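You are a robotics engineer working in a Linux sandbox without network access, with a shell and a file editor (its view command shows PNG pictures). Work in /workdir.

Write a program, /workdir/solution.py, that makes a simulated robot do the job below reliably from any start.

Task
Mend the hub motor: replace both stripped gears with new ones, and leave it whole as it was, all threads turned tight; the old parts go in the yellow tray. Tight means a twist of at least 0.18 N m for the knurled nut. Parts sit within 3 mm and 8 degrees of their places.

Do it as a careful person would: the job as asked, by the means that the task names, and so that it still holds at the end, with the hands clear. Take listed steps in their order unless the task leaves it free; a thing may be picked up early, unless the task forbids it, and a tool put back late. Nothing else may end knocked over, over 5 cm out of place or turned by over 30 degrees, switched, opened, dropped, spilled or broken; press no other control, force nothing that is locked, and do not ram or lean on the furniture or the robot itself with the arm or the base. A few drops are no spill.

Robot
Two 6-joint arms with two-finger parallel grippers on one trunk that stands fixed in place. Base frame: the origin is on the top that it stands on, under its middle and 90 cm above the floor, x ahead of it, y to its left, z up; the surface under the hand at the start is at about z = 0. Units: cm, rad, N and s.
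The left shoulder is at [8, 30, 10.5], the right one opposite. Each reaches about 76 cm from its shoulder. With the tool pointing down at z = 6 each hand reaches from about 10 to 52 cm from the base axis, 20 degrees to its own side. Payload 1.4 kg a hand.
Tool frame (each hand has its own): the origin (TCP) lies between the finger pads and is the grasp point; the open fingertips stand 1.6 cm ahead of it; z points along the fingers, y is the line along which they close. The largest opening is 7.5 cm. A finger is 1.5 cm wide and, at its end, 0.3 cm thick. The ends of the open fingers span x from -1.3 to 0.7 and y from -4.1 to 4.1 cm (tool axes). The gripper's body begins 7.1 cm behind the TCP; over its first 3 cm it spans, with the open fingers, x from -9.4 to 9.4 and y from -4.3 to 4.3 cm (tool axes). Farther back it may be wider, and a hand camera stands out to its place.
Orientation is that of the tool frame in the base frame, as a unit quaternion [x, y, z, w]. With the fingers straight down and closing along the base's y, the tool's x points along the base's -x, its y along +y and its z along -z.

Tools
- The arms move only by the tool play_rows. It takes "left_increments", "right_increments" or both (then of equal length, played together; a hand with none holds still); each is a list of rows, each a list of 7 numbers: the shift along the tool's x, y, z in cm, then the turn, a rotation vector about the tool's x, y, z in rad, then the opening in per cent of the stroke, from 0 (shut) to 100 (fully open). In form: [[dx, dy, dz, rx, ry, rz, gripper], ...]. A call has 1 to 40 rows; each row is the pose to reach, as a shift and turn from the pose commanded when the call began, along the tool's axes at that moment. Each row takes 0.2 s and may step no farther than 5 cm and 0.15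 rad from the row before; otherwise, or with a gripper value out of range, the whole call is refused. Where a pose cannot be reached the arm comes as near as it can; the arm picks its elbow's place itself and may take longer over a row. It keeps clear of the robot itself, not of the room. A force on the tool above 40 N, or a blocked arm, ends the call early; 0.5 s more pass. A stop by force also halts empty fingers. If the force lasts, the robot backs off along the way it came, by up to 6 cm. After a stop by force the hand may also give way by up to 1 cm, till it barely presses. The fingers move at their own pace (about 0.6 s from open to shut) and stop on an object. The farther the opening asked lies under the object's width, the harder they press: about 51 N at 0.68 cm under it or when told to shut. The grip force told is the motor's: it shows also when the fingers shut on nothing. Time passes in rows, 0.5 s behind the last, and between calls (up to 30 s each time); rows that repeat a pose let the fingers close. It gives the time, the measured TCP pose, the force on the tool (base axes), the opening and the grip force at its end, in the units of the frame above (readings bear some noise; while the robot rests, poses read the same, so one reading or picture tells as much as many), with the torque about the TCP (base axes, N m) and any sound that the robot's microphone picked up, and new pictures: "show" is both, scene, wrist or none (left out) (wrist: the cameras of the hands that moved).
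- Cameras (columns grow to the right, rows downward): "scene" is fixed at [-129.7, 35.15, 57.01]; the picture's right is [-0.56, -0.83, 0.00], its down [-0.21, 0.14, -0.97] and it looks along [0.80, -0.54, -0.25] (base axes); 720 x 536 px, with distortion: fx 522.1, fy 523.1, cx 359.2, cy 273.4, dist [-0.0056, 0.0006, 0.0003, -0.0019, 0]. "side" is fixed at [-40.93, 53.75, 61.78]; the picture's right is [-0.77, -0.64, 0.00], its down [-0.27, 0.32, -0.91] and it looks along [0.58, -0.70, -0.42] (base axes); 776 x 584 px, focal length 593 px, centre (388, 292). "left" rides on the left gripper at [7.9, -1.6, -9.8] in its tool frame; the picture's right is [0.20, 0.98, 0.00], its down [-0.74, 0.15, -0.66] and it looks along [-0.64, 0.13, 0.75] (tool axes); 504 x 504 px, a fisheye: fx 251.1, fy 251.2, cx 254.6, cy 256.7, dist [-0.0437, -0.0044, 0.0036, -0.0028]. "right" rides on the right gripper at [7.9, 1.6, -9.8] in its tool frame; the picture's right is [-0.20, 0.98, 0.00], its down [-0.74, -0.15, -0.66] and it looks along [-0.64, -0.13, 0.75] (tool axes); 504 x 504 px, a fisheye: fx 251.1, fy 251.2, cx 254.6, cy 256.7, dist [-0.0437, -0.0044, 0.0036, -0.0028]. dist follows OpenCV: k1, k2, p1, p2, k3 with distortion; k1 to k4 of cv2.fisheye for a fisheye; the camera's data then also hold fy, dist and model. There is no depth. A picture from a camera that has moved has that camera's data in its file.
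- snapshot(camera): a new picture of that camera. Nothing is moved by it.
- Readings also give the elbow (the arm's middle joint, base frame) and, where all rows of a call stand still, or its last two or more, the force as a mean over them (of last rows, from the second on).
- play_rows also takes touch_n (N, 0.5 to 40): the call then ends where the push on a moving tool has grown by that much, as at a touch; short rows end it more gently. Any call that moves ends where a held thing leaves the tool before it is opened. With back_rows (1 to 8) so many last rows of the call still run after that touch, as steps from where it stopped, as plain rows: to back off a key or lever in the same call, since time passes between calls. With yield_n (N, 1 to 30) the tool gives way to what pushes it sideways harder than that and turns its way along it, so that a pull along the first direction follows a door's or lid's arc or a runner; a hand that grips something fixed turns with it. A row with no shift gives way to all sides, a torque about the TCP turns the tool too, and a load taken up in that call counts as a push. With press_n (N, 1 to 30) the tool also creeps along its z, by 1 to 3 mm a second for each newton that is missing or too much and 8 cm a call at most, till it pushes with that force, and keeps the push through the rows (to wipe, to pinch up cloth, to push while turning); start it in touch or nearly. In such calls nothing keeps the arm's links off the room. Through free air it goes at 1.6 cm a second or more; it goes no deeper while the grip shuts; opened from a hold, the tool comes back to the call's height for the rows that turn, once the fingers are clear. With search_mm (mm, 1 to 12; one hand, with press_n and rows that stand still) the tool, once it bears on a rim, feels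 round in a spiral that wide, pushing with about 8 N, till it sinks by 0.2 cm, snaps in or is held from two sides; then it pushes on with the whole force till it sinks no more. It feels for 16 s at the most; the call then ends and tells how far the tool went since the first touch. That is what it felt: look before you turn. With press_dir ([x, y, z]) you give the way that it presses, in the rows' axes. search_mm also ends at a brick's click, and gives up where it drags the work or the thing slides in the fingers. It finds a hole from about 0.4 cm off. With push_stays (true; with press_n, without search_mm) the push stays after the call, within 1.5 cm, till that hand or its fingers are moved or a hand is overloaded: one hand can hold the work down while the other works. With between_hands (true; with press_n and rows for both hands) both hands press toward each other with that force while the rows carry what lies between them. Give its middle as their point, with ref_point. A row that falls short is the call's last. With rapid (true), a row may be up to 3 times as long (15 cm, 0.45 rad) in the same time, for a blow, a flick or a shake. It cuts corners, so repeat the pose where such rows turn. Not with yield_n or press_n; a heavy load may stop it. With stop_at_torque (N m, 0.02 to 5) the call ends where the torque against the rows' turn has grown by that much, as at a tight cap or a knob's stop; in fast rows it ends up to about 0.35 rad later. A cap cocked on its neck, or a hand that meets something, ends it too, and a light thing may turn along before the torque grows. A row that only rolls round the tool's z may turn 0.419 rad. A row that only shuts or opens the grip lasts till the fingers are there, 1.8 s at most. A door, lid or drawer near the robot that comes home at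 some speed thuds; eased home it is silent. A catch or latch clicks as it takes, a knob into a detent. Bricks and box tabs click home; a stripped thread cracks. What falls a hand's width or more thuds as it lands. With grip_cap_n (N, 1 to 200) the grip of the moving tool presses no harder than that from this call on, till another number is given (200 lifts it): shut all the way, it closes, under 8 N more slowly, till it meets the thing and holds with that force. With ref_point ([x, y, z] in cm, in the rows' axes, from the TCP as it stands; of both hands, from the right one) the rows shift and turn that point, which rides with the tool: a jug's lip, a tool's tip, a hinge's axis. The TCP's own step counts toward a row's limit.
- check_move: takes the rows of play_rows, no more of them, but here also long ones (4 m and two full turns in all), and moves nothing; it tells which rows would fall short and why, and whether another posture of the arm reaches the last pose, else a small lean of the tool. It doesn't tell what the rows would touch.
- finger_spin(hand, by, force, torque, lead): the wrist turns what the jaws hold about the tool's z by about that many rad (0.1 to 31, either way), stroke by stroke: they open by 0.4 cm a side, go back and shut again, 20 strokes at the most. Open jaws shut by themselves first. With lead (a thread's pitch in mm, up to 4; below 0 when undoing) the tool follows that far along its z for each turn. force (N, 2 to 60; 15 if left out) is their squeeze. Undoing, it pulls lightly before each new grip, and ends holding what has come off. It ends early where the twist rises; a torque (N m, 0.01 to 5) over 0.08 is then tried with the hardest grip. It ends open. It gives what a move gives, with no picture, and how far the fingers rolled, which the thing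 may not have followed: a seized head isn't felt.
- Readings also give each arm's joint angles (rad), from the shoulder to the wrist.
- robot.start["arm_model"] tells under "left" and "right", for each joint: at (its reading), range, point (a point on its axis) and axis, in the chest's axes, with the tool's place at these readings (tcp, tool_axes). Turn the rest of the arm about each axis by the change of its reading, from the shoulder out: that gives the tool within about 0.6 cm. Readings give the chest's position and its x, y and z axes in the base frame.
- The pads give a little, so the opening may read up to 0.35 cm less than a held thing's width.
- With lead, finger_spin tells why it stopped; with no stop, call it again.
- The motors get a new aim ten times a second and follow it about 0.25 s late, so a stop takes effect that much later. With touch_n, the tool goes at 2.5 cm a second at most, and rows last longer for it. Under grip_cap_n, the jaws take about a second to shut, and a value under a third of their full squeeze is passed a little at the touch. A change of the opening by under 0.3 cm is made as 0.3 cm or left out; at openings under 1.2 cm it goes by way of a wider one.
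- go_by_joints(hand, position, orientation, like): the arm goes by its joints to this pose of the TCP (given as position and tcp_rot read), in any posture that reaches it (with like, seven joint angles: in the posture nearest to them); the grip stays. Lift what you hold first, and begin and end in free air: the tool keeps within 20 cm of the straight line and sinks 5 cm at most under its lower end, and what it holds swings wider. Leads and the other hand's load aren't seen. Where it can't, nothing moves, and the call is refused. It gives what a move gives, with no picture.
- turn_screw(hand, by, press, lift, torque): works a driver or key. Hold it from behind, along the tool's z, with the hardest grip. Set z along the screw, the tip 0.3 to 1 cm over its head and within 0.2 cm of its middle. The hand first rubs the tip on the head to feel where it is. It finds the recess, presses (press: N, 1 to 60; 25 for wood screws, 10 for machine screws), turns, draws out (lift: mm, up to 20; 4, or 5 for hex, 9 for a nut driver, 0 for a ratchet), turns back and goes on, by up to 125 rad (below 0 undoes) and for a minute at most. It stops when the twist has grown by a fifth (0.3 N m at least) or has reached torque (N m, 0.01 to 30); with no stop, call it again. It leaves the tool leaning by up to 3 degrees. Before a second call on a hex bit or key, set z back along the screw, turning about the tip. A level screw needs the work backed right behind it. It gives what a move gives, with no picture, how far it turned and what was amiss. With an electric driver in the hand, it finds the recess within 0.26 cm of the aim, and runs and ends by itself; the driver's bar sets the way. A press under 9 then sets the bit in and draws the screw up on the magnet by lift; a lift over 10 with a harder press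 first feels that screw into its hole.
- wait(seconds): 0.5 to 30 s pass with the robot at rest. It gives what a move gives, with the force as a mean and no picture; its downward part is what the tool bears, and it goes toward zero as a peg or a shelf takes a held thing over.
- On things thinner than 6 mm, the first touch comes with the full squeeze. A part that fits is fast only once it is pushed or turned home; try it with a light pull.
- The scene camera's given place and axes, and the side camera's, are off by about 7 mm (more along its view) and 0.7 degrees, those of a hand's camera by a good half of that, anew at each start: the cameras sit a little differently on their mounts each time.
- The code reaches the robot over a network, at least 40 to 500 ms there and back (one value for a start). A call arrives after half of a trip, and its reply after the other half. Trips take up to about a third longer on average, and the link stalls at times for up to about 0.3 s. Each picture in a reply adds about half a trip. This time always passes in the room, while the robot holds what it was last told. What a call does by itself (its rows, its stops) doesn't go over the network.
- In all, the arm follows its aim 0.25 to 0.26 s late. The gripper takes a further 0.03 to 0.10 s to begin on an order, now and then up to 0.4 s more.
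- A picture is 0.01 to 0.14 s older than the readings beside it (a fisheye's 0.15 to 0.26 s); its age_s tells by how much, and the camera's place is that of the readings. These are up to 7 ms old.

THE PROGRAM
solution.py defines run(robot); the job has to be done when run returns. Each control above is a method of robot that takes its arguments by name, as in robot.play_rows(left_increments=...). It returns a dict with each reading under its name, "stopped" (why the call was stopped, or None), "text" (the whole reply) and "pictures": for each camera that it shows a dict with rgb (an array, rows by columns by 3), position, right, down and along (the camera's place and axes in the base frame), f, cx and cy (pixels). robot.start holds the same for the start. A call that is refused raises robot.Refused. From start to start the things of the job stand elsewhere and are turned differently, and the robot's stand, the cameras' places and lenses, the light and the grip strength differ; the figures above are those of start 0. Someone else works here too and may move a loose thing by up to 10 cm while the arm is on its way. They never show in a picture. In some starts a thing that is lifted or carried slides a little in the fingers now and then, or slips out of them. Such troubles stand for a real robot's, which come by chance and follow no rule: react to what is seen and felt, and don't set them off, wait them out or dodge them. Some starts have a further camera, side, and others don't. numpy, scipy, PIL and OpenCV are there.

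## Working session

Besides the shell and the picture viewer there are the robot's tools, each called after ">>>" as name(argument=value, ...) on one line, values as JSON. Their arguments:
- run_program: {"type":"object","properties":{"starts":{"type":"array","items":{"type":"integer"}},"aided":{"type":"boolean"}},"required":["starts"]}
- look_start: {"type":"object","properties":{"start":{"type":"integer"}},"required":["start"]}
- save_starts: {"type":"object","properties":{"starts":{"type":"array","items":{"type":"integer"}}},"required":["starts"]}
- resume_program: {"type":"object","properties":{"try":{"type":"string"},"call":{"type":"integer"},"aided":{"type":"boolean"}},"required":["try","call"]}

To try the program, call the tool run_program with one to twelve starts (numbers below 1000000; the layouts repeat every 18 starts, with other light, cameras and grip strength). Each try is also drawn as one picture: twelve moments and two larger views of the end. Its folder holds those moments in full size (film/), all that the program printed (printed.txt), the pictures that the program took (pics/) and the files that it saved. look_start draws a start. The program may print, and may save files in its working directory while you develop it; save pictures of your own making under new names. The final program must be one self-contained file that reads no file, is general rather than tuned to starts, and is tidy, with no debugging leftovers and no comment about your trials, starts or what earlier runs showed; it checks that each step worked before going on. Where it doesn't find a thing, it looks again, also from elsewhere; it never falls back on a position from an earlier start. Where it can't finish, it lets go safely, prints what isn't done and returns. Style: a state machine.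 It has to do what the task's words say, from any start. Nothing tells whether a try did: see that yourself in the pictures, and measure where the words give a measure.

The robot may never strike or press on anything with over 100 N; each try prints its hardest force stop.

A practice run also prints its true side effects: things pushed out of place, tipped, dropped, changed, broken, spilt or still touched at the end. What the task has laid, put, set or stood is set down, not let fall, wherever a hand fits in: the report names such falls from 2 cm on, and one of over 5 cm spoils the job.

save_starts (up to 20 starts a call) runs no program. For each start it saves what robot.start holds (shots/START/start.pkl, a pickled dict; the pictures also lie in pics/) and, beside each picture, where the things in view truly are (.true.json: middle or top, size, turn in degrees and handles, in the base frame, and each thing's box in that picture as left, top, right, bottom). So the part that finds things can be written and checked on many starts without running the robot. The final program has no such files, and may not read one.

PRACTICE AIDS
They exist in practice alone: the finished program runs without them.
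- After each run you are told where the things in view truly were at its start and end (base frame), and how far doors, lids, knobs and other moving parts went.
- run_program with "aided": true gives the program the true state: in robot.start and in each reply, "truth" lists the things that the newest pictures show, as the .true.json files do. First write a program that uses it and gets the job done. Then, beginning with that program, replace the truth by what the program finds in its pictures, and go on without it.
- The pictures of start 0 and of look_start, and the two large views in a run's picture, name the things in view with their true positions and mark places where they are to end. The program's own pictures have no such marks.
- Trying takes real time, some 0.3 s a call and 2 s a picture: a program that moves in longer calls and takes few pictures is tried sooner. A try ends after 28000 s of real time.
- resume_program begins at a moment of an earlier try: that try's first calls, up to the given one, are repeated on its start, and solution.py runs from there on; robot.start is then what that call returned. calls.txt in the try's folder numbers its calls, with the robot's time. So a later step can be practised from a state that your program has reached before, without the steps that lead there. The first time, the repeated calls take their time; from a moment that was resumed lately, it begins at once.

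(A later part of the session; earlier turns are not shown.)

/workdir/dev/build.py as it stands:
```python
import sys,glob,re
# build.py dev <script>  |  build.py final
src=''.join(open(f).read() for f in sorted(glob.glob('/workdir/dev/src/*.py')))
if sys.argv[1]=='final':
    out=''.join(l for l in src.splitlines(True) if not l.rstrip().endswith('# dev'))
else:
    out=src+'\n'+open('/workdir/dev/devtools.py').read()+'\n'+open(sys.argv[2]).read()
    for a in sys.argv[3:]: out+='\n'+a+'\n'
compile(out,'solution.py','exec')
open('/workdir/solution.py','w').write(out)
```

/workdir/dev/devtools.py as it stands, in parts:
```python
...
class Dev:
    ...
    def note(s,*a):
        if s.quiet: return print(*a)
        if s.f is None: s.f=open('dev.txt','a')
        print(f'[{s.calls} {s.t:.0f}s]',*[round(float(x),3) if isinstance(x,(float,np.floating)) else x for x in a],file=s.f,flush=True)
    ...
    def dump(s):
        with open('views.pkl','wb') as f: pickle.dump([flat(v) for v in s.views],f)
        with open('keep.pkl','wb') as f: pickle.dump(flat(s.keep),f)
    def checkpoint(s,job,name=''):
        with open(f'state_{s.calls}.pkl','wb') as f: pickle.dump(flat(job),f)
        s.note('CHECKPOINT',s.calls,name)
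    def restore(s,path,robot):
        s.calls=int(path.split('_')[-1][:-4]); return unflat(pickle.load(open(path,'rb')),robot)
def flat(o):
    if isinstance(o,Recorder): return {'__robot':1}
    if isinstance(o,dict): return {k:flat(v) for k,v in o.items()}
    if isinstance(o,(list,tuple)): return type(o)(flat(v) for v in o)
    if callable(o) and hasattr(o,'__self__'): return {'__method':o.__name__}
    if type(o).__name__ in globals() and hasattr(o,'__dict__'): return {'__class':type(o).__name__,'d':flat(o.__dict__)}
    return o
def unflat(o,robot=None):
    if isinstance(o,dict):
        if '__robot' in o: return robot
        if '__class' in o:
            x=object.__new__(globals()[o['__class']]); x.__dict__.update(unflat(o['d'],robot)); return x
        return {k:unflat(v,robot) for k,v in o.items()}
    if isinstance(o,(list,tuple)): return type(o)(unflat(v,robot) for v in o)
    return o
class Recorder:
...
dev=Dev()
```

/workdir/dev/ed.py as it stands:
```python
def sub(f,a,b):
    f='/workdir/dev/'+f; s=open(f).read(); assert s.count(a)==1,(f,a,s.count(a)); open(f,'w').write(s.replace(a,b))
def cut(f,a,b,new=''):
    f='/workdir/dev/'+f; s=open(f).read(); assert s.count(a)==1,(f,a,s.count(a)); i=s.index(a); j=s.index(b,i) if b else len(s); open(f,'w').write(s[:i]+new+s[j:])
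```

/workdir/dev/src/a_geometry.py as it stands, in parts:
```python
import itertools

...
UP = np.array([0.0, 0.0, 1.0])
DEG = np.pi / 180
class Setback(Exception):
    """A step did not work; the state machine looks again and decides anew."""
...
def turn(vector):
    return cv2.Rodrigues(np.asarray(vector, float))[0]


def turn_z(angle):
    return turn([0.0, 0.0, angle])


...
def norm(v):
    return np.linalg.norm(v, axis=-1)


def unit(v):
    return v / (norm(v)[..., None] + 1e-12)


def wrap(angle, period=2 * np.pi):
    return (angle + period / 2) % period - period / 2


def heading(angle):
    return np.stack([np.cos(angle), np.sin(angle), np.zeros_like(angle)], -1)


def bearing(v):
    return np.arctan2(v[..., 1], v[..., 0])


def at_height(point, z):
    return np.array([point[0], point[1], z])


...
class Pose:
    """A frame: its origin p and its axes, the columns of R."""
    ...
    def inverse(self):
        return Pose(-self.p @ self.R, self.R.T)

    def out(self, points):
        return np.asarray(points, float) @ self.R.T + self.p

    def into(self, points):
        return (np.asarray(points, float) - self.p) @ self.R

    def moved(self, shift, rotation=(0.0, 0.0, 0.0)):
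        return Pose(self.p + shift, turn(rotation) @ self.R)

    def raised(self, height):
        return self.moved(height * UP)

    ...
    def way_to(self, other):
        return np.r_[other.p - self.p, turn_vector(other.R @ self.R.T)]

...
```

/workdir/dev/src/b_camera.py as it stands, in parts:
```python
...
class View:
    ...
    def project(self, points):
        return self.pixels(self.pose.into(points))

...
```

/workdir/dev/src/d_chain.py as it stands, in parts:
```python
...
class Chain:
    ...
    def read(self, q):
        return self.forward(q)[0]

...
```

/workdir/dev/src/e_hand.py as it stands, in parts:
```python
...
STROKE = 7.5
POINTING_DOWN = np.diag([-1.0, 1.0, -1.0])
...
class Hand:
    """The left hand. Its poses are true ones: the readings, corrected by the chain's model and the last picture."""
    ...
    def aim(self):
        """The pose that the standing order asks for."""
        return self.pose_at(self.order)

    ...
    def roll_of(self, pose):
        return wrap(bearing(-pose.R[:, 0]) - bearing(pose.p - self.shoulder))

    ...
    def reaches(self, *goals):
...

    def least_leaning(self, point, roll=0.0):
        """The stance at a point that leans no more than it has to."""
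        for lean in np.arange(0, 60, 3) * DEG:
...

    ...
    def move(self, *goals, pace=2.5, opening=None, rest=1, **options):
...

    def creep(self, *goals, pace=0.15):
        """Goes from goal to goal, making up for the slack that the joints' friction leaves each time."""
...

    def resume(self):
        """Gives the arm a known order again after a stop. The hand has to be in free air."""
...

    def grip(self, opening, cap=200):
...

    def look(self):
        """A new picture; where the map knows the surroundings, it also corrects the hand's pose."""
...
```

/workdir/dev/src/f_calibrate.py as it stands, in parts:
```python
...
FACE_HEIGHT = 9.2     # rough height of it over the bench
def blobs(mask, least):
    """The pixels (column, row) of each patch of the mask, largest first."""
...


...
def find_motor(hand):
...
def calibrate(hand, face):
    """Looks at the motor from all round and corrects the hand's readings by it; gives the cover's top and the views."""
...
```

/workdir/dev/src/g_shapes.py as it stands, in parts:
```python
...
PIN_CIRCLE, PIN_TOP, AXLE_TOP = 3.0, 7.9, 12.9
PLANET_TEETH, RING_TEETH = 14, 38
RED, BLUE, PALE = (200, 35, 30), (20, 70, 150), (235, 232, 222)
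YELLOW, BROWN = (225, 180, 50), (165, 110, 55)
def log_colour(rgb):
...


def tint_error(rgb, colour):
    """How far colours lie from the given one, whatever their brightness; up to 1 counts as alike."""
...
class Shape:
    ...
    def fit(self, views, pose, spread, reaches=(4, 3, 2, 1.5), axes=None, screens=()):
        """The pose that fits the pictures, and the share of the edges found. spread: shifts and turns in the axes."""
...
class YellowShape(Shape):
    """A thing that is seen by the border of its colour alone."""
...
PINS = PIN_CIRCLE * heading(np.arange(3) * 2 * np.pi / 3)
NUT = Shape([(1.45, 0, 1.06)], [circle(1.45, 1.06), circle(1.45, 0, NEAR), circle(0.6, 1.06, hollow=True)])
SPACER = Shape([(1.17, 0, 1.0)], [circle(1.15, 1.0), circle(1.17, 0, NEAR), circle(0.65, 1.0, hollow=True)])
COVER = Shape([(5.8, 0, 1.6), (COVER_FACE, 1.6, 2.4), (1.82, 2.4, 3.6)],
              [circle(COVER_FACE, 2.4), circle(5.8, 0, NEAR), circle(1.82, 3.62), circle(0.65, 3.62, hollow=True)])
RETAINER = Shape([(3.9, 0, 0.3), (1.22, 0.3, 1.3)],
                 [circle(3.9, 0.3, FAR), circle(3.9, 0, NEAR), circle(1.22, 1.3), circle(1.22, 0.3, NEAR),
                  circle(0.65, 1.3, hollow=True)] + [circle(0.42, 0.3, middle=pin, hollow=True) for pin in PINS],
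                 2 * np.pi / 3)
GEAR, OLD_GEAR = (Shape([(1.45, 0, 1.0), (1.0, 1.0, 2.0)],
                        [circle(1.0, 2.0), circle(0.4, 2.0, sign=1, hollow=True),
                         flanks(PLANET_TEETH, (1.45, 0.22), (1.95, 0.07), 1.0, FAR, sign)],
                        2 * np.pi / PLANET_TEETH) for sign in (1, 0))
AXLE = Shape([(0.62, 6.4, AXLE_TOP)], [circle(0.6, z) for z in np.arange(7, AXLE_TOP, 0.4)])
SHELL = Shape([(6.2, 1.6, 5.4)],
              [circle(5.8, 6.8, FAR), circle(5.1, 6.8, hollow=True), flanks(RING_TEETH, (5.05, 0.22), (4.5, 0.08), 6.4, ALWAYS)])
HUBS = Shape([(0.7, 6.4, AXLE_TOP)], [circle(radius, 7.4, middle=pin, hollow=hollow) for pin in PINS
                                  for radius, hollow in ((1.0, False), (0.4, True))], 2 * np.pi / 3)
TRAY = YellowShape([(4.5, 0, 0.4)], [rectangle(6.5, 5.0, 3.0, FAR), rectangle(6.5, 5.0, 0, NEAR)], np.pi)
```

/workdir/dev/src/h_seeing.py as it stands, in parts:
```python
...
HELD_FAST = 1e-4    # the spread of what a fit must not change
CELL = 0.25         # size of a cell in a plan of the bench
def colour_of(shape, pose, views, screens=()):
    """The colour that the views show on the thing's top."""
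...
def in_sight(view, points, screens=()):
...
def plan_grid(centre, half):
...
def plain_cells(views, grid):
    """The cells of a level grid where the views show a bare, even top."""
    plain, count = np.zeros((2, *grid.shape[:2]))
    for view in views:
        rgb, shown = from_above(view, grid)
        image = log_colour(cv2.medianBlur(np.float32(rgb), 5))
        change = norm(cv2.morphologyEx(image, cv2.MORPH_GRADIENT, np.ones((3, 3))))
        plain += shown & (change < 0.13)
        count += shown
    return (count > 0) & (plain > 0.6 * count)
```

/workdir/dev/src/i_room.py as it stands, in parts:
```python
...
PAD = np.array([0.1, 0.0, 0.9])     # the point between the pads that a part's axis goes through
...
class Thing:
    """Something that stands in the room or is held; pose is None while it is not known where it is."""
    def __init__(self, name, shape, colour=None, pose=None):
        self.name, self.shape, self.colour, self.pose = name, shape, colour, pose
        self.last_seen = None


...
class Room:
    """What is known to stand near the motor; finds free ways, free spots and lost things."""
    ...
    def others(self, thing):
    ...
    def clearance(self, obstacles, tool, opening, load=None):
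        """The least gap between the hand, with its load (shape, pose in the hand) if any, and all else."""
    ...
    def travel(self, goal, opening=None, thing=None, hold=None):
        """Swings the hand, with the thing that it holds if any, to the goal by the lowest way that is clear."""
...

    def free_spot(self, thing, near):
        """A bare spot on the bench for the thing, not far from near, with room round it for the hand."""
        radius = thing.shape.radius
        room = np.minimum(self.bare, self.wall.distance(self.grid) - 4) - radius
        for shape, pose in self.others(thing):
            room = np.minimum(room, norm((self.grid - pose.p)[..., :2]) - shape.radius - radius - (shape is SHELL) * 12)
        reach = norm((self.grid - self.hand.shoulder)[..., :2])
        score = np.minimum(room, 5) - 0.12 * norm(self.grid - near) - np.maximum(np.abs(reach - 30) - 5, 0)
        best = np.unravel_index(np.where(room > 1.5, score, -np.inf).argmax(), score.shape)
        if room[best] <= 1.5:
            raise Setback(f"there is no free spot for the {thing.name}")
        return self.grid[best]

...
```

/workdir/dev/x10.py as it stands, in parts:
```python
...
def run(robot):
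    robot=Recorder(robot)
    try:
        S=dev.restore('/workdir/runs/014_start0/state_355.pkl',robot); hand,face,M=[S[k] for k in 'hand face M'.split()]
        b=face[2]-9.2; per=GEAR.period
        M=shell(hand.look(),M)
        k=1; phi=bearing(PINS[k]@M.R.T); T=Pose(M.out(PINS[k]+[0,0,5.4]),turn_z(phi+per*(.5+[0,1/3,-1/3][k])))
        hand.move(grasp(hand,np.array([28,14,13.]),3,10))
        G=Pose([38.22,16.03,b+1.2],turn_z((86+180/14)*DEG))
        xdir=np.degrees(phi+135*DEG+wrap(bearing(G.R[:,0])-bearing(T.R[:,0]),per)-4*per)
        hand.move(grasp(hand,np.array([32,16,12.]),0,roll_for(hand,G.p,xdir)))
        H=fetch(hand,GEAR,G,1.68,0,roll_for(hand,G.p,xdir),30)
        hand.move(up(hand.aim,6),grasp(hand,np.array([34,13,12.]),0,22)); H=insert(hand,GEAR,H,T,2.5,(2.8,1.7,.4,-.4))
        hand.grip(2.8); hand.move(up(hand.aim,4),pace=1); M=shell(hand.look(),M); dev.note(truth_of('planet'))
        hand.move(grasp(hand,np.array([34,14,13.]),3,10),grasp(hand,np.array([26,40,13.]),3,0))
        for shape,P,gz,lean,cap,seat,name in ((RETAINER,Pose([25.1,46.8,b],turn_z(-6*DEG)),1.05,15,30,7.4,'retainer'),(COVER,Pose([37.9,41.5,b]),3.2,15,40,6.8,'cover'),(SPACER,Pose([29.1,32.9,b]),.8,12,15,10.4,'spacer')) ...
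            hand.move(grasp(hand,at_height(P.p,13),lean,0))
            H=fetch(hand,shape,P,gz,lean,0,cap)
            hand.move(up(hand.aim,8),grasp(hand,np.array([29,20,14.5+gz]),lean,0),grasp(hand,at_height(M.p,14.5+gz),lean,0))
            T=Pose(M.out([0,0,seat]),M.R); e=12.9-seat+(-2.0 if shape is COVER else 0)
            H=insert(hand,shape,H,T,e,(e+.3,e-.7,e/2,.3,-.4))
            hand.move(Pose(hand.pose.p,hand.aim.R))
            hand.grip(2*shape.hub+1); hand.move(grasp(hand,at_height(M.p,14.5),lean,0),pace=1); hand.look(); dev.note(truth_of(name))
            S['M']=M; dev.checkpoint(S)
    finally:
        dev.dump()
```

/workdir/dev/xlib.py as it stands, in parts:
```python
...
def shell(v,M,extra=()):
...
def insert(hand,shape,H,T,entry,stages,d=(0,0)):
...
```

View /workdir/pics/m.png

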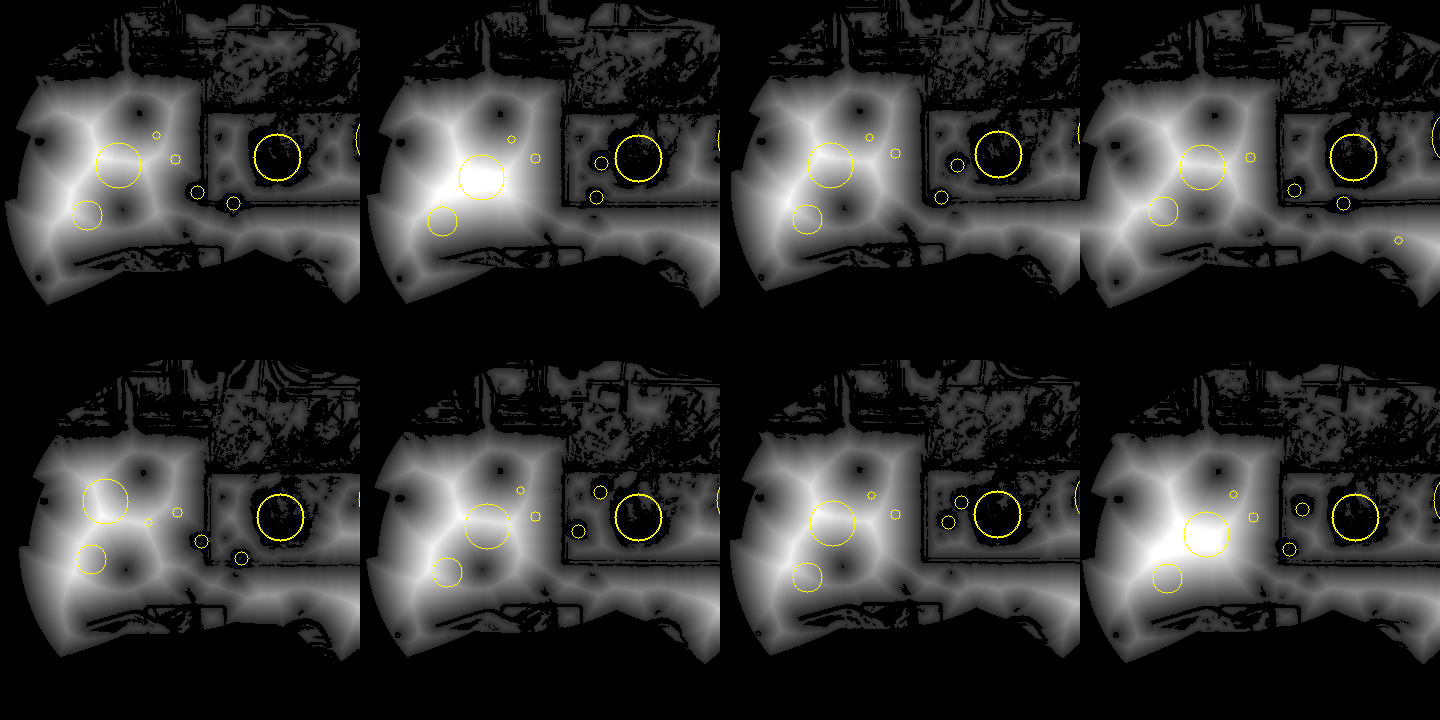

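```bash
cd /workdir/dev && python - <<'EOF'
from ed import *
sub('src/h_seeing.py','''    return (count > 0) & (plain > 0.6 * count)
''','''    _, labels, stats, _ = cv2.connectedComponentsWithStats(np.uint8(plain <= 0.6 * count))
    return (labels == 0) | (stats[labels, cv2.CC_STAT_AREA] * CELL ** 2 < 4)
''')
sub('src/h_seeing.py','bare, even top."""','bare, even top; specks do not count."""')
sub('src/i_room.py','''    def free_spot(self, thing, near):
        """A bare spot on the bench for the thing, not far from near, with room round it for the hand."""
        radius = thing.shape.radius
''','''    def free_spot(self, thing):
        """A bare spot on the bench before the arm, with room for the thing and for the hand round it."""
        radius, near = thing.shape.radius, at_height(self.hand.shoulder + [26, 4, 0], self.bench)
''')
sub('src/i_room.py','''        self.last_seen = None
''','')
EOF
cat > src/j_parts.py <<'EOF'


# ---------------------------------------------------------------- the parts, and how to hold them

GEAR_SEAT = 5.4     # height of a gear's underside on its pin
THREAD_TOP = 12.35  # height of the nut's underside where it meets the thread
PITCH = 0.175
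MOST_ROLL = 100 * DEG


class Part(Thing):
    """A part of the motor. seat is its place in the shell's frame; it is threaded on up to entry above that."""

    def __init__(self, name, shape, colour, grip, squeeze, seat=None, entry=None):
        super().__init__(name, shape, colour)
        self.grip, self.squeeze, self.seat, self.entry = grip, squeeze, seat, entry
        self.opening = 2 * shape.hub + 1.2
        self.bad_grasps = []

    def grasp(self, facing, lean):
        """The tool's pose, in the part's frame, that holds it by its hub."""
        axes = turn_z(facing) @ turn([0, -lean, 0]) @ POINTING_DOWN
        return Pose(self.grip * UP - axes @ PAD, axes)


def gear_seat(pin):
    """A gear's place on a pin, turned so that it meshes with the ring."""
    angle = bearing(PINS[pin])
    ring_tooth = wrap(-angle * RING_TEETH / (2 * np.pi), 1)
    return Pose(PINS[pin] + GEAR_SEAT * UP, turn_z(angle + GEAR.period * (0.5 + ring_tooth)))


def way_out(pose, motor):
    """The poses through which a part is lifted till it is clear of the axle, of its pin or of the bench."""
    place = motor.into(pose.p)
    if norm(place[:2]) < 0.8:
        return [pose.raised(max(AXLE_TOP + 1.1 - place[2], 0.5))]
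    if norm(place[:2]) < 5:
        clear = pose.raised(max(PIN_TOP + 1.2 - place[2], 1.5))
        return [clear, clear.moved(2 * unit(at_height(pose.p - motor.p, 0)) + 0.6 * UP)]
    return [pose.raised(4.5)]


def best_grasp(room, part, motor, seat=None, seat_roll=0.0):
    """The grasp with the most room for the hand where the part is and, if given, at its seat."""
    hand, obstacles = room.hand, room.obstacles(part)
    steps = 4 * PLANET_TEETH if part.shape in (GEAR, OLD_GEAR) else 48
    facings = np.arange(steps) * 2 * np.pi / steps

    def worth(pose, grasp, wanted_roll):
        tool = pose @ grasp
        roll = hand.roll_of(tool)
        if abs(roll) > MOST_ROLL + 5 * DEG:
            return -np.inf
        gap = min(room.clearance(obstacles, tool, width) for width in (2 * part.shape.hub, part.opening))
        return min(2 * gap, 0.5 + gap, 1.3 + 0.2 * gap, 2) - 0.3 * (roll - wanted_roll) ** 2 if gap > -0.2 else -np.inf

    @functools.cache
    def in_reach(pose, facing, lean):
        grasp = part.grasp(facings[facing], lean)
        return hand.reaches(way_out(pose, motor)[-1].raised(0.5) @ grasp, pose @ grasp)

    options = []
    for lean in np.array([0, 4, 8, 12, 16, 21, 27, -6, -12]) * DEG:
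        here = [worth(part.pose, part.grasp(facing, lean), 0) - 3 * abs(lean)
                - sum(np.exp(-(wrap(facing - bad) / 0.3) ** 2) for bad in part.bad_grasps) for facing in facings]
        if seat is None:
            options += [(here[i], lean, i, None) for i in range(steps)]
            continue
        there = [worth(seat, part.grasp(facing, lean), seat_roll) for facing in facings]
        stride = round(steps * (part.shape.period or 0) / (2 * np.pi)) or 1
        keep_yaw = 0 if part.shape in (GEAR, NUT) else 3
        options += [(here[i] + there[j] - keep_yaw * abs(wrap(facings[i] - facings[j])), lean, i, j)
                    for i in range(steps) for j in range(i % stride, steps, stride)]
    for score, lean, i, j in sorted((option for option in options if option[0] > -np.inf), key=lambda option: -option[0]):
        if (seat is None or in_reach(seat, j, lean)) and in_reach(part.pose, i, lean):
            dev.note("grasp", part.name, score, "lean", lean / DEG, "rolls", hand.roll_of(part.pose @ part.grasp(facings[i], lean)) / DEG, seat and hand.roll_of(seat @ part.grasp(facings[j], lean)) / DEG)  # dev
            return part.grasp(facings[i], lean), 0.0 if seat is None else facings[j] - facings[i]
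    raise Setback(f"there is no way to hold the {part.name}")
EOF
sed -i 's/^import itertools$/import functools\nimport itertools/' src/a_geometry.py
cat > src/k_job.py <<'EOF'


# ---------------------------------------------------------------- the job

TIGHT = 0.18        # N m


class Job:
    """The state machine: each state is a method that gives the next one.

    steps lists what is left to do: each a part and the state that takes it once it is in the hand, or
    no part and a state that works on the motor.
    """

    def __init__(self, robot):
        self.robot, self.hand = robot, Hand(robot)
        self.home = self.hand.pose
        self.room = self.part = self.hold = None
        self.shell, self.axle = Thing("motor", SHELL), Thing("axle", AXLE)
        self.tray = Thing("yellow tray", TRAY, YELLOW)
        self.nut = Part("nut", NUT, RED, 0.8, 30, Pose(11.4 * UP), AXLE_TOP - 11.4)
        self.spacer = Part("spacer", SPACER, BLUE, 0.8, 15, Pose(10.4 * UP), AXLE_TOP - 10.4)
        self.cover = Part("cover", COVER, PALE, 3.2, 40, Pose(6.8 * UP), 4.0)
        self.retainer = Part("retainer", RETAINER, YELLOW, 1.05, 30, Pose(7.4 * UP), AXLE_TOP - 7.4)
        self.old = [Part("stripped gear", OLD_GEAR, BROWN, 1.68, 30) for _ in range(2)]
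        self.new = [Part("new gear", GEAR, PALE, 1.68, 30, entry=PIN_TOP - GEAR_SEAT) for _ in range(2)]
        self.stack = [self.nut, self.spacer, self.cover, self.retainer]
        self.steps = [(None, "survey"), *((part, "park") for part in self.stack), (None, "inspect"),
                      *((gear, "scrap") for gear in self.old),
                      *((part, "mount") for part in self.new + self.stack[::-1]), (None, "tighten"), (None, "review")]
        self.setbacks = 0

    def run(self):
        state = self.choose
        while state:
            dev.state(self, state)  # dev
            try:
                state = state()
            except (Setback, self.robot.Refused) as trouble:
                print(f"Setback: {trouble}")
                dev.note("SETBACK", trouble)  # dev
                self.setbacks += 1
                state = self.recover if self.setbacks <= 6 else self.give_up
            except GiveUp as trouble:
                print(f"Cannot go on: {trouble}")
                state = self.give_up

    # ------------------------------------------------------------ states

    def choose(self):
        if not self.steps:
            return self.finish
        self.part, goal = self.steps[0]
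        if self.part is None or self.hold:
            return getattr(self, goal)
        return self.approach if self.part.pose else self.search

    def step_done(self):
        self.steps.pop(0)
        self.setbacks = 0
        return self.choose

    def survey(self):
        """Finds the motor, corrects the arm's readings by it and notes what stands round it."""
        hand = self.hand
        hand.resume()
        face, views = calibrate(hand, find_motor(hand))
        self.shell.pose = self.axle.pose = Pose(face - FACE_HEIGHT * UP)
        for part in self.stack:
            part.pose = self.seat_of(part)
        self.room = Room(hand, views, self.shell.pose.p)
        self.room.things = [self.shell, self.axle, self.tray, *self.stack, *self.old, *self.new]
        for thing in self.tray, *self.new:
            thing.pose = None
            self.room.spot(thing, views, self.shell.pose.p)
        return self.step_done

    def search(self):
        self.seek(self.part)
        return self.choose

    def approach(self):
        """Brings the open hand over the part and makes sure that it is there."""
        part, goal = self.steps[0]
        if part is self.nut and self.on_thread():
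            return self.unscrew
        if goal == "scrap" and self.in_tray(part.pose.p):
            return self.step_done
        seat = self.seat_of(part) if goal == "mount" else None
        try:
            self.grasp, twist = best_grasp(self.room, part, self.shell.pose, seat, 70 * DEG if part is self.nut else 0)
        except Setback:
            if seat is None:
                raise
            self.steps.insert(0, (part, "park"))
            raise
        self.room.travel(way_out(part.pose, self.shell.pose)[-1] @ self.grasp, part.opening)
        self.confirm(part, self.hand.look())
        part.pose = part.pose @ Pose(np.zeros(3), turn_z(-twist))
        self.grasp = Pose(np.zeros(3), turn_z(twist)) @ self.grasp
        return self.take

    def take(self):
        """Grips the part and lifts it clear."""
        hand, part = self.hand, self.part
        part.bad_grasps.append(bearing(-self.grasp.R[:, 0]))

        def over(height):
            return part.pose @ self.grasp.raised(height)

        hand.move(*(pose @ self.grasp for pose in way_out(part.pose, self.shell.pose)[-2::-1]), over(2.2), pace=1)
        self.confirm(part, hand.look(), 0.15)
        hand.creep(over(1.6), over(1.0), pace=0.3)
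        hand.creep(over(0), pace=0.4)
        if (hand.pose.p - over(0).p) @ part.pose.R[:, 2] > 0.4:
            raise Setback(f"the fingers met something over the {part.name}")
        self.close_on(part)
        slack = at_height(hand.slack, 0)
        hand.move(*((pose @ self.grasp).moved(slack) for pose in way_out(part.pose, self.shell.pose)), pace=0.5)
        part.bad_grasps.clear()
        self.check_hold(hand.look())
        return self.choose

    def unscrew(self):
        """Undoes the nut, stroke by stroke, and lifts it off once a light pull draws it up."""
        hand, nut = self.hand, self.nut
        turning = self.nut_turning()
        self.room.travel(turning(-MOST_ROLL, 1.5), nut.opening)
        self.sight_motor(hand.look())
        heights = []
        for stroke in range(24):
            hand.move(turning(-MOST_ROLL, 0.3))
            hand.creep(turning(-MOST_ROLL), pace=0.3)
            heights.append(self.nut_height(hand.look()))
            if stroke >= 5 and heights[-1] - heights[-6] < 0.15:
                break
            self.close_on(nut, 200 if heights[-1] < nut.seat.p[2] + 0.2 else None)
            hand.move(turning(0, 0.1), turning(MOST_ROLL, 0.2))
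            if heights[-1] > THREAD_TOP - 0.3:
                before = hand.pose.p[2]
                hand.move(turning(MOST_ROLL, 0.85), pace=0.3, rest=2)
                dev.note("pull", hand.pose.p[2] - before)  # dev
                if hand.pose.p[2] - before > 0.3:
                    hand.move(turning(MOST_ROLL, 1.8), pace=0.3)
                    self.check_hold(hand.look())
                    if self.level_of(nut) > AXLE_TOP + 0.3:
                        return self.choose
                hand.move(turning(MOST_ROLL, 0.2), pace=0.3)
            self.let_go()
            nut.pose = nut.pose.raised(PITCH * MOST_ROLL / np.pi)
            hand.move(turning(0, 0.2), turning(-MOST_ROLL, 0.3), pace=3, rest=0)
        raise Setback("the nut does not come off")

    def park(self):
        """Stands the part on a free spot of the bench."""
        hand, part = self.hand, self.part
        spot = self.room.free_spot(part)
        facing = bearing(-self.hold.inverse().R[:, 0])
        place = Pose(spot, turn_z(bearing(spot - hand.shoulder) - facing))
        self.carry(place.raised(4))
        hand.move(place.raised(1.2) @ self.hold.inverse(), pace=0.8)
        hand.creep(place.raised(0.6) @ self.hold.inverse(), pace=0.3)
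        self.set_down()
        self.withdraw()
        self.confirm(part, hand.look())
        return self.step_done

    def inspect(self):
        """Looks into the open motor: where the pins and the ring's teeth are, and which gears are stripped."""
        hand, views = self.hand, []
        for side in -1, 1:
            above = self.shell.pose.p + 14.5 * UP + side * 2.5 * np.cross(UP, unit(at_height(self.shell.pose.p - hand.shoulder, 0)))
            self.room.travel(hand.least_leaning(above, -side * 40 * DEG), STROKE)
            views.append(hand.look())
        centre, spread = self.shell.pose.p, [0.1, 0.1, HELD_FAST, HELD_FAST, HELD_FAST, 0.08]
        hubs, share = max((HUBS.fit(views, Pose(centre, turn_z(yaw)), spread, (5, 3, 2))
                           for yaw in np.arange(0, HUBS.period, 0.17)), key=lambda fit: fit[1])
        screens = [(AXLE, hubs)] + [(GEAR, hubs @ gear_seat(pin)) for pin in range(3)]
        rings = [SHELL.fit(views, Pose(hubs.p, turn_z(hubs.yaw + pin * HUBS.period)), spread[:5] + [0.02], (3, 2, 1.5), screens=screens)
                 for pin in range(3)]
        ring, ring_share = min(rings, key=lambda fit: abs(wrap(fit[0].yaw - hubs.yaw, HUBS.period)) / 0.03 - 10 * fit[1])
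        colours = [colour_of(GEAR, ring @ gear_seat(pin), views, screens[:1]) for pin in range(3)]
        stripped = [pin for pin in range(3) if tint_error(colours[pin], BROWN) < tint_error(colours[pin], PALE)]
        dev.note("inspect", hubs.p, hubs.yaw / DEG, share, [(round(fit[0].yaw / DEG, 1), round(fit[1], 2)) for fit in rings], ring.yaw / DEG, np.array(colours).ravel(), stripped)  # dev
        if min(share, ring_share) < 0.45 or len(stripped) != 2:
            raise Setback("the motor's inside was not made out")
        self.retainer.seat = Pose(self.retainer.seat.p, turn_z(np.round((self.retainer_yaw - ring.yaw) / HUBS.period) * HUBS.period))
        for part in self.nut, self.spacer, self.cover:
            part.seat = Pose(part.seat.p, ring.R.T @ self.seat_of(part).R)
        self.shell.pose = self.axle.pose = ring
        for pin, old, new in zip(stripped, self.old, self.new):
            old.seat = new.seat = gear_seat(pin)
            old.pose = self.seat_of(old)
        sound, = {0, 1, 2} - set(stripped)
        self.room.things.append(Thing("sound gear", GEAR, PALE, ring @ gear_seat(sound)))
        return self.step_done

    def scrap(self):
        """Sets the stripped gear down in the tray."""
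        hand, gear, tray = self.hand, self.part, self.tray
        if tray.pose is None:
            self.seek(tray)
        self.room.travel(self.tray_stance().raised(5.5), thing=gear, hold=self.hold)
        view = hand.look()
        self.check_hold(view)
        self.confirm(tray, view)
        stance = self.tray_stance()
        hand.move(stance.raised(5), stance.raised(1.2), pace=0.8)
        hand.creep(stance.raised(0.6), pace=0.3)
        self.set_down()
        hand.move(stance.raised(6), pace=0.8)
        gear.pose = self.brown_patch(hand.look(), gear)
        if gear.pose is None:
            raise Setback("the stripped gear does not show in the tray")
        return self.step_done

    def mount(self):
        """Threads the part onto its pin or the axle, down to its seat."""
        hand, part = self.hand, self.part
        depth = THREAD_TOP - part.seat.p[2] if part is self.nut else 0.0

        def over(height):
            return self.seat_of(part).raised(height) @ self.hold.inverse()

        way = way_out(self.seat_of(part), self.shell.pose)
        if not (hand.reaches(over(depth)) and self.room.clearance(self.room.obstacles(part), over(depth), hand.width) > -0.15):
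            self.steps.insert(0, (part, "park"))
            raise Setback(f"the {part.name} has to be gripped anew")
        self.carry(way[-1])
        hand.move(*(pose @ self.hold.inverse() for pose in way[-2::-1]), over(part.entry + 1.1), pace=0.6)
        view = hand.look()
        self.check_hold(view)
        self.sight_motor(view)
        hand.creep(*(over(part.entry + height) for height in (0.8, 0.5, 0.2)))
        slack = at_height(hand.slack, 0)
        dev.note("entry miss", (hand.pose.p - over(part.entry + 0.2).p) * 10, "turn", hand.pose.way_to(over(0))[3:] / DEG)  # dev
        for height in np.linspace(part.entry - 0.7, depth - 0.4, int(np.ceil((part.entry - depth + 0.7) / 1.1))):
            hand.move(over(height).moved(slack), pace=0.2)
            short = hand.pose.p[2] - over(max(height, depth - 0.2)).p[2]
            if short > 0.45:
                self.wiggle(slack, depth)
                hand.move(over(height).moved(slack), pace=0.2)
                if hand.pose.p[2] - over(max(height, depth - 0.2)).p[2] > 0.45:
                    raise Setback(f"the {part.name} does not go down")
        self.check_hold(hand.look())
        dev.note("down", self.level_of(part) - part.seat.p[2] - depth)  # dev
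        if self.level_of(part) - part.seat.p[2] - depth > 0.3:
            raise Setback(f"the {part.name} has not reached its seat")
        if part is self.nut:
            return self.start_thread
        self.let_go()
        self.withdraw()
        return self.check_seat

    def check_seat(self):
        part, view = self.part, self.hand.look()
        self.sight_motor(view)
        seat = self.seat_of(part)
        part.pose, share = self.height_fit(part, view, seat)
        dev.note("seat", part.name, (part.pose.p - seat.p) * 10, wrap(part.pose.yaw - seat.yaw) / DEG, share)  # dev
        if share < 0.4:
            part.pose = None
            raise Setback(f"the {part.name} does not show at its seat")
        if part.pose.p[2] - seat.p[2] > 0.25:
            raise Setback(f"the {part.name} sits too high")
        part.pose = seat
        return self.step_done

    def start_thread(self):
        """Turns the nut into its thread before it is let go."""
        hand, seat = self.hand, self.seat_of(self.nut)
        down = Pose(at_height(seat.p, self.shell.pose.p[2] + THREAD_TOP - 0.4), seat.R)
        rolls = np.linspace(0, -MOST_ROLL - hand.roll_of(hand.aim), 5)
        hand.move(*(down.moved(0, roll * UP) @ self.hold.inverse() for roll in rolls), pace=1)
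        self.let_go()
        self.nut.pose = down.raised(0.35)
        return self.step_done

    def tighten(self):
        """Runs the nut down with a light grip, then turns it home while the twist is read."""
        hand, nut = self.hand, self.nut
        turning, heights = self.nut_turning(), []
        if norm(hand.pose.p - turning(0).p) > 2:
            self.room.travel(turning(0, 1.5), nut.opening)
        while True:
            hand.move(turning(0, 0.2), turning(MOST_ROLL, 0.3), pace=3, rest=0)
            hand.creep(turning(MOST_ROLL), pace=0.3)
            heights.append(self.nut_height(hand.look()))
            seated = heights[-1] < nut.seat.p[2] + 0.12
            if len(heights) > 24 or not seated and len(heights) > 4 and heights[-5] - heights[-1] < 0.12:
                raise Setback("the nut does not run down")
            if seated and self.turn_home(turning):
                return self.step_done
            if not seated:
                self.close_on(nut, 22)
                hand.move(turning(0, -0.2), turning(-MOST_ROLL, -0.25))
                dev.note("run down", hand.torque[2])  # dev
                self.let_go()
                nut.pose = nut.pose.raised(-PITCH * MOST_ROLL / np.pi)

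    def review(self):
        """A last look at the whole motor."""
        hand = self.hand
        hand.move(hand.aim.raised(1.5), pace=0.8)
        self.room.travel(hand.least_leaning(self.shell.pose.p + 16 * UP), STROKE)
        view = hand.look()
        self.sight_motor(view)
        for part in self.cover, self.nut:
            pose, share = self.height_fit(part, view, self.seat_of(part))
            dev.note("review", part.name, (pose.p - self.seat_of(part).p) * 10, share)  # dev
            if share < 0.4 or abs(pose.p[2] - self.seat_of(part).p[2]) > 0.25:
                raise Setback(f"the {part.name} is not in its place")
        return self.step_done

    def finish(self):
        self.room.travel(self.hand.least_leaning(at_height(self.home.p, self.room.bench + 16)), STROKE)
        print("The motor is mended.")

    def recover(self):
        """Gets the hand clear, with the part if it still holds it."""
        hand, part = self.hand, self.part
        hand.resume()
        if self.hold and not self.grips(part):
            part.pose, self.hold = None, None
            self.lost_at = hand.pose.p
        if self.room is None:
            return self.choose
        if self.hold:
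            hand.move(*(pose @ self.hold.inverse() for pose in way_out(hand.pose @ self.hold, self.shell.pose)), pace=0.5)
        else:
            hand.grip(max(hand.width, (part or self.nut).opening))
            hand.move(hand.aim.raised(3), pace=0.8)
        return self.choose

    def give_up(self):
        """Sets down what the hand holds, draws back and tells what is left."""
        left = [f"{goal} the {part.name}" if part else goal for part, goal in self.steps]
        for last_act in self.recover, self.park_if_held, self.retire:
            with contextlib.suppress(Setback, GiveUp, self.robot.Refused):
                last_act()
        print("Not done: " + ", ".join(left) + ".")

    def park_if_held(self):
        if self.hold:
            self.park()

    def retire(self):
        if self.room and not self.hold:
            self.room.travel(self.hand.least_leaning(at_height(self.home.p, self.room.bench + 16)), STROKE)

    # ------------------------------------------------------------ looking

    def seat_of(self, part):
        return self.shell.pose @ part.seat

    def level_of(self, part):
        return part.pose.p[2] - self.shell.pose.p[2]

    def on_thread(self):
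        return norm((self.nut.pose.p - self.shell.pose.p)[:2]) < 0.5 and self.level_of(self.nut) < THREAD_TOP + 0.2

    def in_tray(self, points, margin=0.0):
        return self.tray.pose is not None and (np.abs(self.tray.pose.into(points)[..., :2]) < np.subtract(TRAY_FLOOR, margin)).all(-1)

    def screens(self, thing):
        """What may stand before the thing in a picture."""
        near = [(shape, pose) for shape, pose in self.room.others(thing) if norm((pose.p - thing.pose.p)[:2]) < 18]
        return [(shape, pose) for shape, pose in near if shape is not TRAY]

    def sight_motor(self, view):
        """Corrects the motor's place by its cover if that is on, else by its shell."""
        closed = self.cover.pose is not None and norm(self.cover.pose.p - self.seat_of(self.cover).p) < 0.5
        thing = self.cover if closed else self.shell
        spread = [0.1, 0.1, HELD_FAST, HELD_FAST, HELD_FAST, HELD_FAST if closed else 0.01]
        pose, share = thing.shape.fit([view], thing.pose, spread, (4, 3, 2, 1.5), screens=self.screens(thing))
        dev.note("motor", thing.name, (pose.p - thing.pose.p) * 10, pose.yaw / DEG, share)  # dev
        if share > 0.45:
            shift = pose @ thing.pose.inverse()
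            for other in self.room.things:
                if other.pose and norm((other.pose.p - pose.p)[:2]) < 5 and not (self.hold and other is self.part):
                    other.pose = shift @ other.pose
        return share > 0.45

    def confirm(self, thing, view, spread=0.4):
        """Corrects the thing's place by the view; where it is not seen there, it counts as lost."""
        shape, pose = thing.shape, thing.pose
        in_motor = norm((pose.p - self.shell.pose.p)[:2]) < 5
        if in_motor and self.sight_motor(view) and shape is OLD_GEAR and norm(thing.pose.p - self.seat_of(thing).p) < 0.3:
            share, pose = 1.0, thing.pose
        else:
            yaws = np.arange(0, shape.period, 0.17) if shape is RETAINER and spread > 0.2 else [0.0]
            spreads = [spread, spread, HELD_FAST, HELD_FAST, HELD_FAST, 0.1 if shape.period else HELD_FAST]
            fits = [shape.fit([view], thing.pose @ Pose(np.zeros(3), turn_z(wrap(yaw, shape.period or 1))), spreads,
                              (8, 5, 3, 2, 1.5) if spread > 0.2 else (4, 3, 2, 1.5), screens=self.screens(thing)) for yaw in yaws]
            pose, share = max(fits, key=lambda fit: fit[1])
        off_colour = tint_error(colour_of(shape, pose, [view], self.screens(thing)), thing.colour)
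        dev.note("confirm", thing.name, (pose.p - thing.pose.p) * 10, pose.yaw / DEG, share, off_colour)  # dev
        if share < 0.45 or off_colour > 1.5:
            self.lost_at, thing.pose = thing.pose.p, None
            raise Setback(f"the {thing.name} is not where it was")
        thing.pose = pose
        if thing is self.retainer and in_motor:
            self.retainer_yaw = pose.yaw

    def height_fit(self, part, view, pose):
        """Fits a part that is on the axle or a pin, so that only its height is in doubt."""
        spread = [0.03, 0.03, 0.2, HELD_FAST, HELD_FAST, 0.05 if part.shape.period else HELD_FAST]
        return max((part.shape.fit([view], pose.raised(height), spread, screens=self.screens(part)) for height in (0, 0.45, 0.9)),
                   key=lambda fit: fit[1])

    def nut_height(self, view):
        pose, share = self.height_fit(self.nut, view, Pose(at_height(self.shell.pose.p, self.nut.pose.p[2] - 0.1)))
        dev.note("nut", pose.p[2] - self.shell.pose.p[2], share, view.agreed)  # dev
        if share < 0.4:
            raise Setback("the nut does not show on the axle")
        self.nut.pose = Pose(at_height(self.shell.pose.p, pose.p[2]))
        return self.level_of(self.nut)

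    def check_hold(self, view):
        """Makes sure that the part is still in the fingers, and measures how it sits there."""
        part = self.part
        if not self.grips(part):
            raise Setback(f"the {part.name} has slipped out of the fingers")
        screens = [(AXLE, self.axle.pose)]
        twist = 0.1 if part.shape.period else HELD_FAST
        pose, share = part.shape.fit([view], view.tool @ self.hold, [0.15, 0.08, 0.05, 0.02, 0.04, twist], axes=view.tool.R, screens=screens)
        dev.note("hold", part.name, self.hold.way_to(view.tool.inverse() @ pose) * [10, 10, 10, 57, 57, 57], share, "pad", pose.into(view.tool.out(PAD)))  # dev
        if share > 0.45:
            self.hold = view.tool.inverse() @ pose
        part.pose = view.tool @ self.hold

    def brown_patch(self, view, gear):
        """The pose of a gear in the tray that is not the other one, by its redder colour; None if there is none."""
        grid = plan_grid(self.tray.pose.p + 1.2 * UP, 9)
        rgb, shown = view.colours(view.project(grid)), in_sight(view, grid) & self.in_tray(grid, 0.3)
        redness = log_colour(rgb) @ [1, -1, 0]
        patch = shown & (redness > np.percentile(redness[shown], 30) + 0.13) if shown.any() else shown
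        for other in self.old:
            if other is not gear and other.pose:
                patch &= norm((grid - other.pose.p)[..., :2]) > 2.3
        cells = blobs(patch, 3 / CELL ** 2)
        dev.note("patch", [len(c) * CELL ** 2 for c in cells])  # dev
        return Pose(grid[cells[0][:, 1], cells[0][:, 0]].mean(0) - 0.8 * UP) if cells else None

    def seek(self, thing):
        """Looks for a thing round where it was lost, then all over the bench."""
        hand, motor = self.hand, self.shell.pose.p
        way = getattr(self, "lost_at", motor) - hand.shoulder
        near = [(bearing(way) + side * 0.3, np.clip(norm(way[:2]) - 2, 25, 44)) for side in (-1, 0, 1)]
        wide = [(angle * DEG, reach) for angle, reach in ((-62, 42), (-70, 28), (-45, 30), (-25, 25), (0, 32), (20, 25), (45, 32), (65, 26))]
        for stations in near, wide:
            views = []
            for angle, reach in stations:
                with contextlib.suppress(Setback):
                    hand.resume()
                    stance = hand.least_leaning(at_height(hand.shoulder + reach * heading(angle), motor[2] + (19 if self.hold else 16)))
                    self.room.travel(stance, None if self.hold else STROKE, self.part, self.hold)
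                    views.append(hand.look())
            if self.room.spot(thing, views, motor):
                return
        raise Setback(f"the {thing.name} was not found")

    # ------------------------------------------------------------ handling

    def grips(self, part):
        return -0.5 < self.hand.width - 2 * part.shape.hub < 0.3 and self.hand.opening == 0

    def close_on(self, part, squeeze=None):
        self.hand.grip(0, squeeze or part.squeeze)
        if not self.grips(part):
            raise Setback(f"the fingers did not close on the {part.name}")
        self.hold = self.hand.pose.inverse() @ part.pose

    def let_go(self):
        """Takes the arm's push off the part and opens the fingers."""
        hand, part = self.hand, self.part or self.nut
        if hand.slack[2] < -0.15:
            hand.move(hand.aim.raised(-hand.slack[2]), pace=0.3, rest=0)
        hand.grip(part.opening)
        self.hold = None

    def withdraw(self):
        """Draws the open fingers back from the part that they have let go."""
        hand, part = self.hand, self.part
        grasp = part.pose.inverse() @ hand.aim
        hand.move(*(pose @ grasp for pose in way_out(part.pose, self.shell.pose)), pace=0.8)

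    def carry(self, place):
        """Brings the held part to a place in the air."""
        self.room.travel(place @ self.hold.inverse(), thing=self.part, hold=self.hold)
        self.check_hold(self.hand.look())

    def set_down(self):
        """Lowers the held part from just over a top until that bears it, and lets go."""
        hand = self.hand
        free = hand.slack[2]
        for _ in range(5):
            hand.move(hand.aim.raised(-0.35), pace=0.18)
            if free - hand.slack[2] > 0.25:
                self.part.pose = hand.pose @ self.hold
                dev.note("set down", self.part.pose.p, self.part.pose.tilt / DEG, self.room.bench)  # dev
                self.part.pose = Pose(self.part.pose.p, turn_z(self.part.pose.yaw))
                return self.let_go()
        raise Setback(f"nothing bore the {self.part.name}")

    def wiggle(self, slack, depth):
        """Circles and twists the blocked part, pressing lightly, so that it finds its way in."""
        hand = self.hand
        seat = self.seat_of(self.part)
        here = Pose(at_height(seat.p + slack, (hand.pose @ self.hold).p[2] - 0.4), seat.R)
        dev.note("wiggle at", here.p[2] + 0.4 - seat.p[2] - depth)  # dev
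        angles = np.arange(0, 6 * np.pi, 0.8)
        hand.move(*(here.moved((0.15 + 0.012 * angle) * heading(angle), 0.09 * np.sin(0.6 * angle) * UP) @ self.hold.inverse()
                    for angle in angles), here @ self.hold.inverse())

    def tray_stance(self):
        """The tool's pose that stands the held gear on a free part of the tray's floor."""
        hand, gear, tray = self.hand, self.part, self.tray.pose
        spots = tray.out([[x, y, TRAY.top] for x in np.arange(-3.2, 3.3, 0.8) for y in (-1.7, 0, 1.7)])
        taken = [other.pose.p for other in self.old if other is not gear and other.pose]
        obstacles, options = self.room.obstacles(gear), []
        for spot, lean in itertools.product(spots, np.arange(15, 56, 5) * DEG):
            stance = hand.stance(spot, lean)
            skin = (stance @ self.hold).out(gear.shape.skin)
            stance = stance.moved(spot - at_height(skin.mean(0), skin[:, 2].min()))
            gap = min(self.room.clearance(obstacles, stance, gear.opening), *(norm((spot - place)[:2]) - 3.8 for place in taken), 1.2)
            options.append((gap - 2 * lean - 0.03 * norm(spot - hand.shoulder), gap, stance))
        for _, gap, stance in sorted(options, key=lambda option: -option[0]):
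            if gap > 0.2 and hand.reaches(stance.raised(4), stance):
                dev.note("tray stance", stance.p, np.arccos(-stance.R[2, 2]) / DEG, gap)  # dev
                return stance
        raise Setback("the tray is out of reach")

    def nut_turning(self):
        """Gives a function for the tool's pose that holds the nut on the axle, at a roll and a height over it."""
        hand, nut, axis = self.hand, self.nut, self.shell.pose.p
        outward = bearing(axis - hand.shoulder)
        top = Pose(axis + (THREAD_TOP + 0.9) * UP)
        lean = next((lean for lean in np.arange(0, 14, 2) * DEG
                     if hand.reaches(*(top @ nut.grasp(outward + roll, lean) for roll in np.linspace(-1, 1, 5) * MOST_ROLL))), 10 * DEG)
        dev.note("nut lean", lean / DEG)  # dev
        return lambda roll, height=0.0: Pose(nut.pose.p + height * UP) @ nut.grasp(outward + roll, lean)

    def turn_home(self, turning):
        """One slow stroke with the hardest grip; tells whether the nut took a twist well over the one asked for."""
        hand = self.hand
        rolls = np.arange(MOST_ROLL, -MOST_ROLL, -15 * DEG)
        friction = []
        for roll in rolls[1:4]:
            hand.move(turning(roll), pace=1, rest=2)
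            friction.append(hand.torque[2])
        hand.move(turning(rolls[0]))
        self.close_on(self.nut, 200)
        twists = []
        for roll in rolls[1:]:
            hand.move(turning(roll), pace=1, rest=2)
            twists.append(hand.torque[2] - max(friction))
            tight = twists[-1] > 1.5 * TIGHT or len(twists) > 3 and min(twists[-4:]) > 1.15 * TIGHT
            if tight:
                break
        dev.note("turn home", np.array(friction), np.array(twists), hand.squeeze)  # dev
        self.let_go()
        return tight


def run(robot):
    Job(robot).run()
EOF
sed -i 's/^import functools$/import contextlib\nimport functools/' src/a_geometry.py
python - <<'EOF'
from ed import *
sub('src/g_shapes.py','TRAY = YellowShape(','TRAY_FLOOR = (5.9, 4.4)     # half its length and width\nTRAY = YellowShape(')
sub('devtools.py','    def restore(','''    def state(s,job,state):
        s.note('STATE',state.__name__,job.part.name if job.part else '', job.steps[0][1] if job.steps else '')
        if state.__name__=='choose' and job.room: s.checkpoint(job)
    def restore(''')
sub('devtools.py','''    if isinstance(o,Recorder): return {'__robot':1}
''','''    if isinstance(o,Recorder): return {'__robot':1}
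    if isinstance(o,Shape): return {'__shape':next(k for k,v in globals().items() if v is o and k.isupper())}
    if isinstance(o,(Thing,Hand)):
        if id(o) not in memo: memo[id(o)]={'__class':type(o).__name__}; memo[id(o)]['d']=flat(o.__dict__,memo)
        return memo[id(o)]
''')
s=open('devtools.py').read()
s=s.replace('def flat(o):\n','def flat(o,memo=None):\n    memo={} if memo is None else memo\n').replace('{k:flat(v) for','{k:flat(v,memo) for').replace('type(o)(flat(v) for','type(o)(flat(v,memo) for').replace("'d':flat(o.__dict__)}","'d':flat(o.__dict__,memo)}")
s=s.replace('def unflat(o,robot=None):\n','def unflat(o,robot=None,memo=None):\n    memo={} if memo is None else memo\n').replace("        if '__class' in o:\n","        if '__shape' in o: return globals()[o['__shape']]\n        if id(o) in memo: return memo[id(o)]\n        if '__class' in o:\n").replace("x=object.__new__(globals()[o['__class']]);","x=memo[id(o)]=object.__new__(globals()[o['__class']]);").replace("unflat(o['d'],robot)","unflat(o['d'],robot,memo)").replace('unflat(v,robot)','unflat(v,robot,memo)')
open('devtools.py','w').write(s)
EOF
cat > full.py <<'EOF'
import traceback
RESUME=None
def run(robot):
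    robot=Recorder(robot)
    try:
        job=dev.restore(RESUME,robot) if RESUME else Job(robot)
        job.run()
    except Exception:
        dev.note('CRASH',traceback.format_exc()); print(traceback.format_exc()[-600:])
    finally:
        dev.dump()
EOF
python build.py dev full.py; grep -n "Tz" /workdir/runs/021_start0/dev.txt | tail -12 | cut -c1-170
```

```text
150:[551 971s]   at [31.67  6.66 12.07] lag [-3.76  3.42  0.02] [0.8 0.9 0.5] F [-1.7  3.2 -0.2] Tz 0.07 w 2.82 40.2  
155:[553 973s]   at [31.8   6.65 12.02] lag [-2.36  3.6  -0.35] [1.2 0.6 0.7] F [1.3 0.1 1.6] Tz 0.03 w 2.82 40.3  
160:[555 976s]   at [31.94  6.72 12.  ] lag [-0.48  4.33 -0.71] [1.1 0.1 0.5] F [ 3.2 -1.5  2.3] Tz 0.09 w 2.82 39.8  
165:[557 978s]   at [32.03  6.75 12.  ] lag [ 0.81  4.69 -0.81] [ 1.4 -0.1  1. ] F [ 3.6 -0.4  0.7] Tz 0.02 w 2.82 39.6  
170:[559 980s]   at [32.13  6.72 11.93] lag [ 2.19  3.94 -1.4 ] [ 1.2 -0.4  0.6] F [-0.3  3.3  0.2] Tz 0.02 w 2.82 39.8  
175:[561 982s]   at [32.23  6.58 12.02] lag [ 3.72  2.88 -0.63] [ 0.8 -0.6  2.3] F [ 4.  -1.1  0.9] Tz 0.29 w 2.82 39.6  
181:[563 984s]   at [32.07  6.33 11.94] lag [ 0.68  0.09 -0.76] [ 0.5 -0.4  0.6] F [ 3.  -0.9  1.1] Tz 0.09 w 4.22 0.1  
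182:[564 991s]   at [31.87  6.29 11.91] lag [-1.44 -1.65 -1.75] [ 0.3  0.3 -0.8] F [ 1.5 -1.1  0.5] Tz -0.03 w 4.22 0.0  
183:[565 993s]   at [31.8   6.34 11.9 ] lag [-2.13 -1.22 -1.69] [ 0.3  0.2 -0.5] F [ 0.3 -1.2  1.3] Tz -0.08 w 2.87 38.5  
188:[567 995s]   at [31.82  6.22 11.98] lag [-2.64 -2.31  0.15] [-0.1  0.   2. ] F [-3.5  1.1  0.1] Tz 0.3 w 2.82 35.7  
193:[569 998s]   at [31.97  6.28 12.02] lag [-1.17 -1.48  0.3 ] [-0.4  0.3  2.5] F [-6.5  5.  -0.2] Tz 0.34 w 2.81 35.1  
195:[570 999s]   at [31.91  6.28 11.99] lag [-1.57 -1.44 -0.02] [-0.1  0.3  0.4] F [-1.9  2.  -1.3] Tz 0.02 w 4.21 0.1  
```

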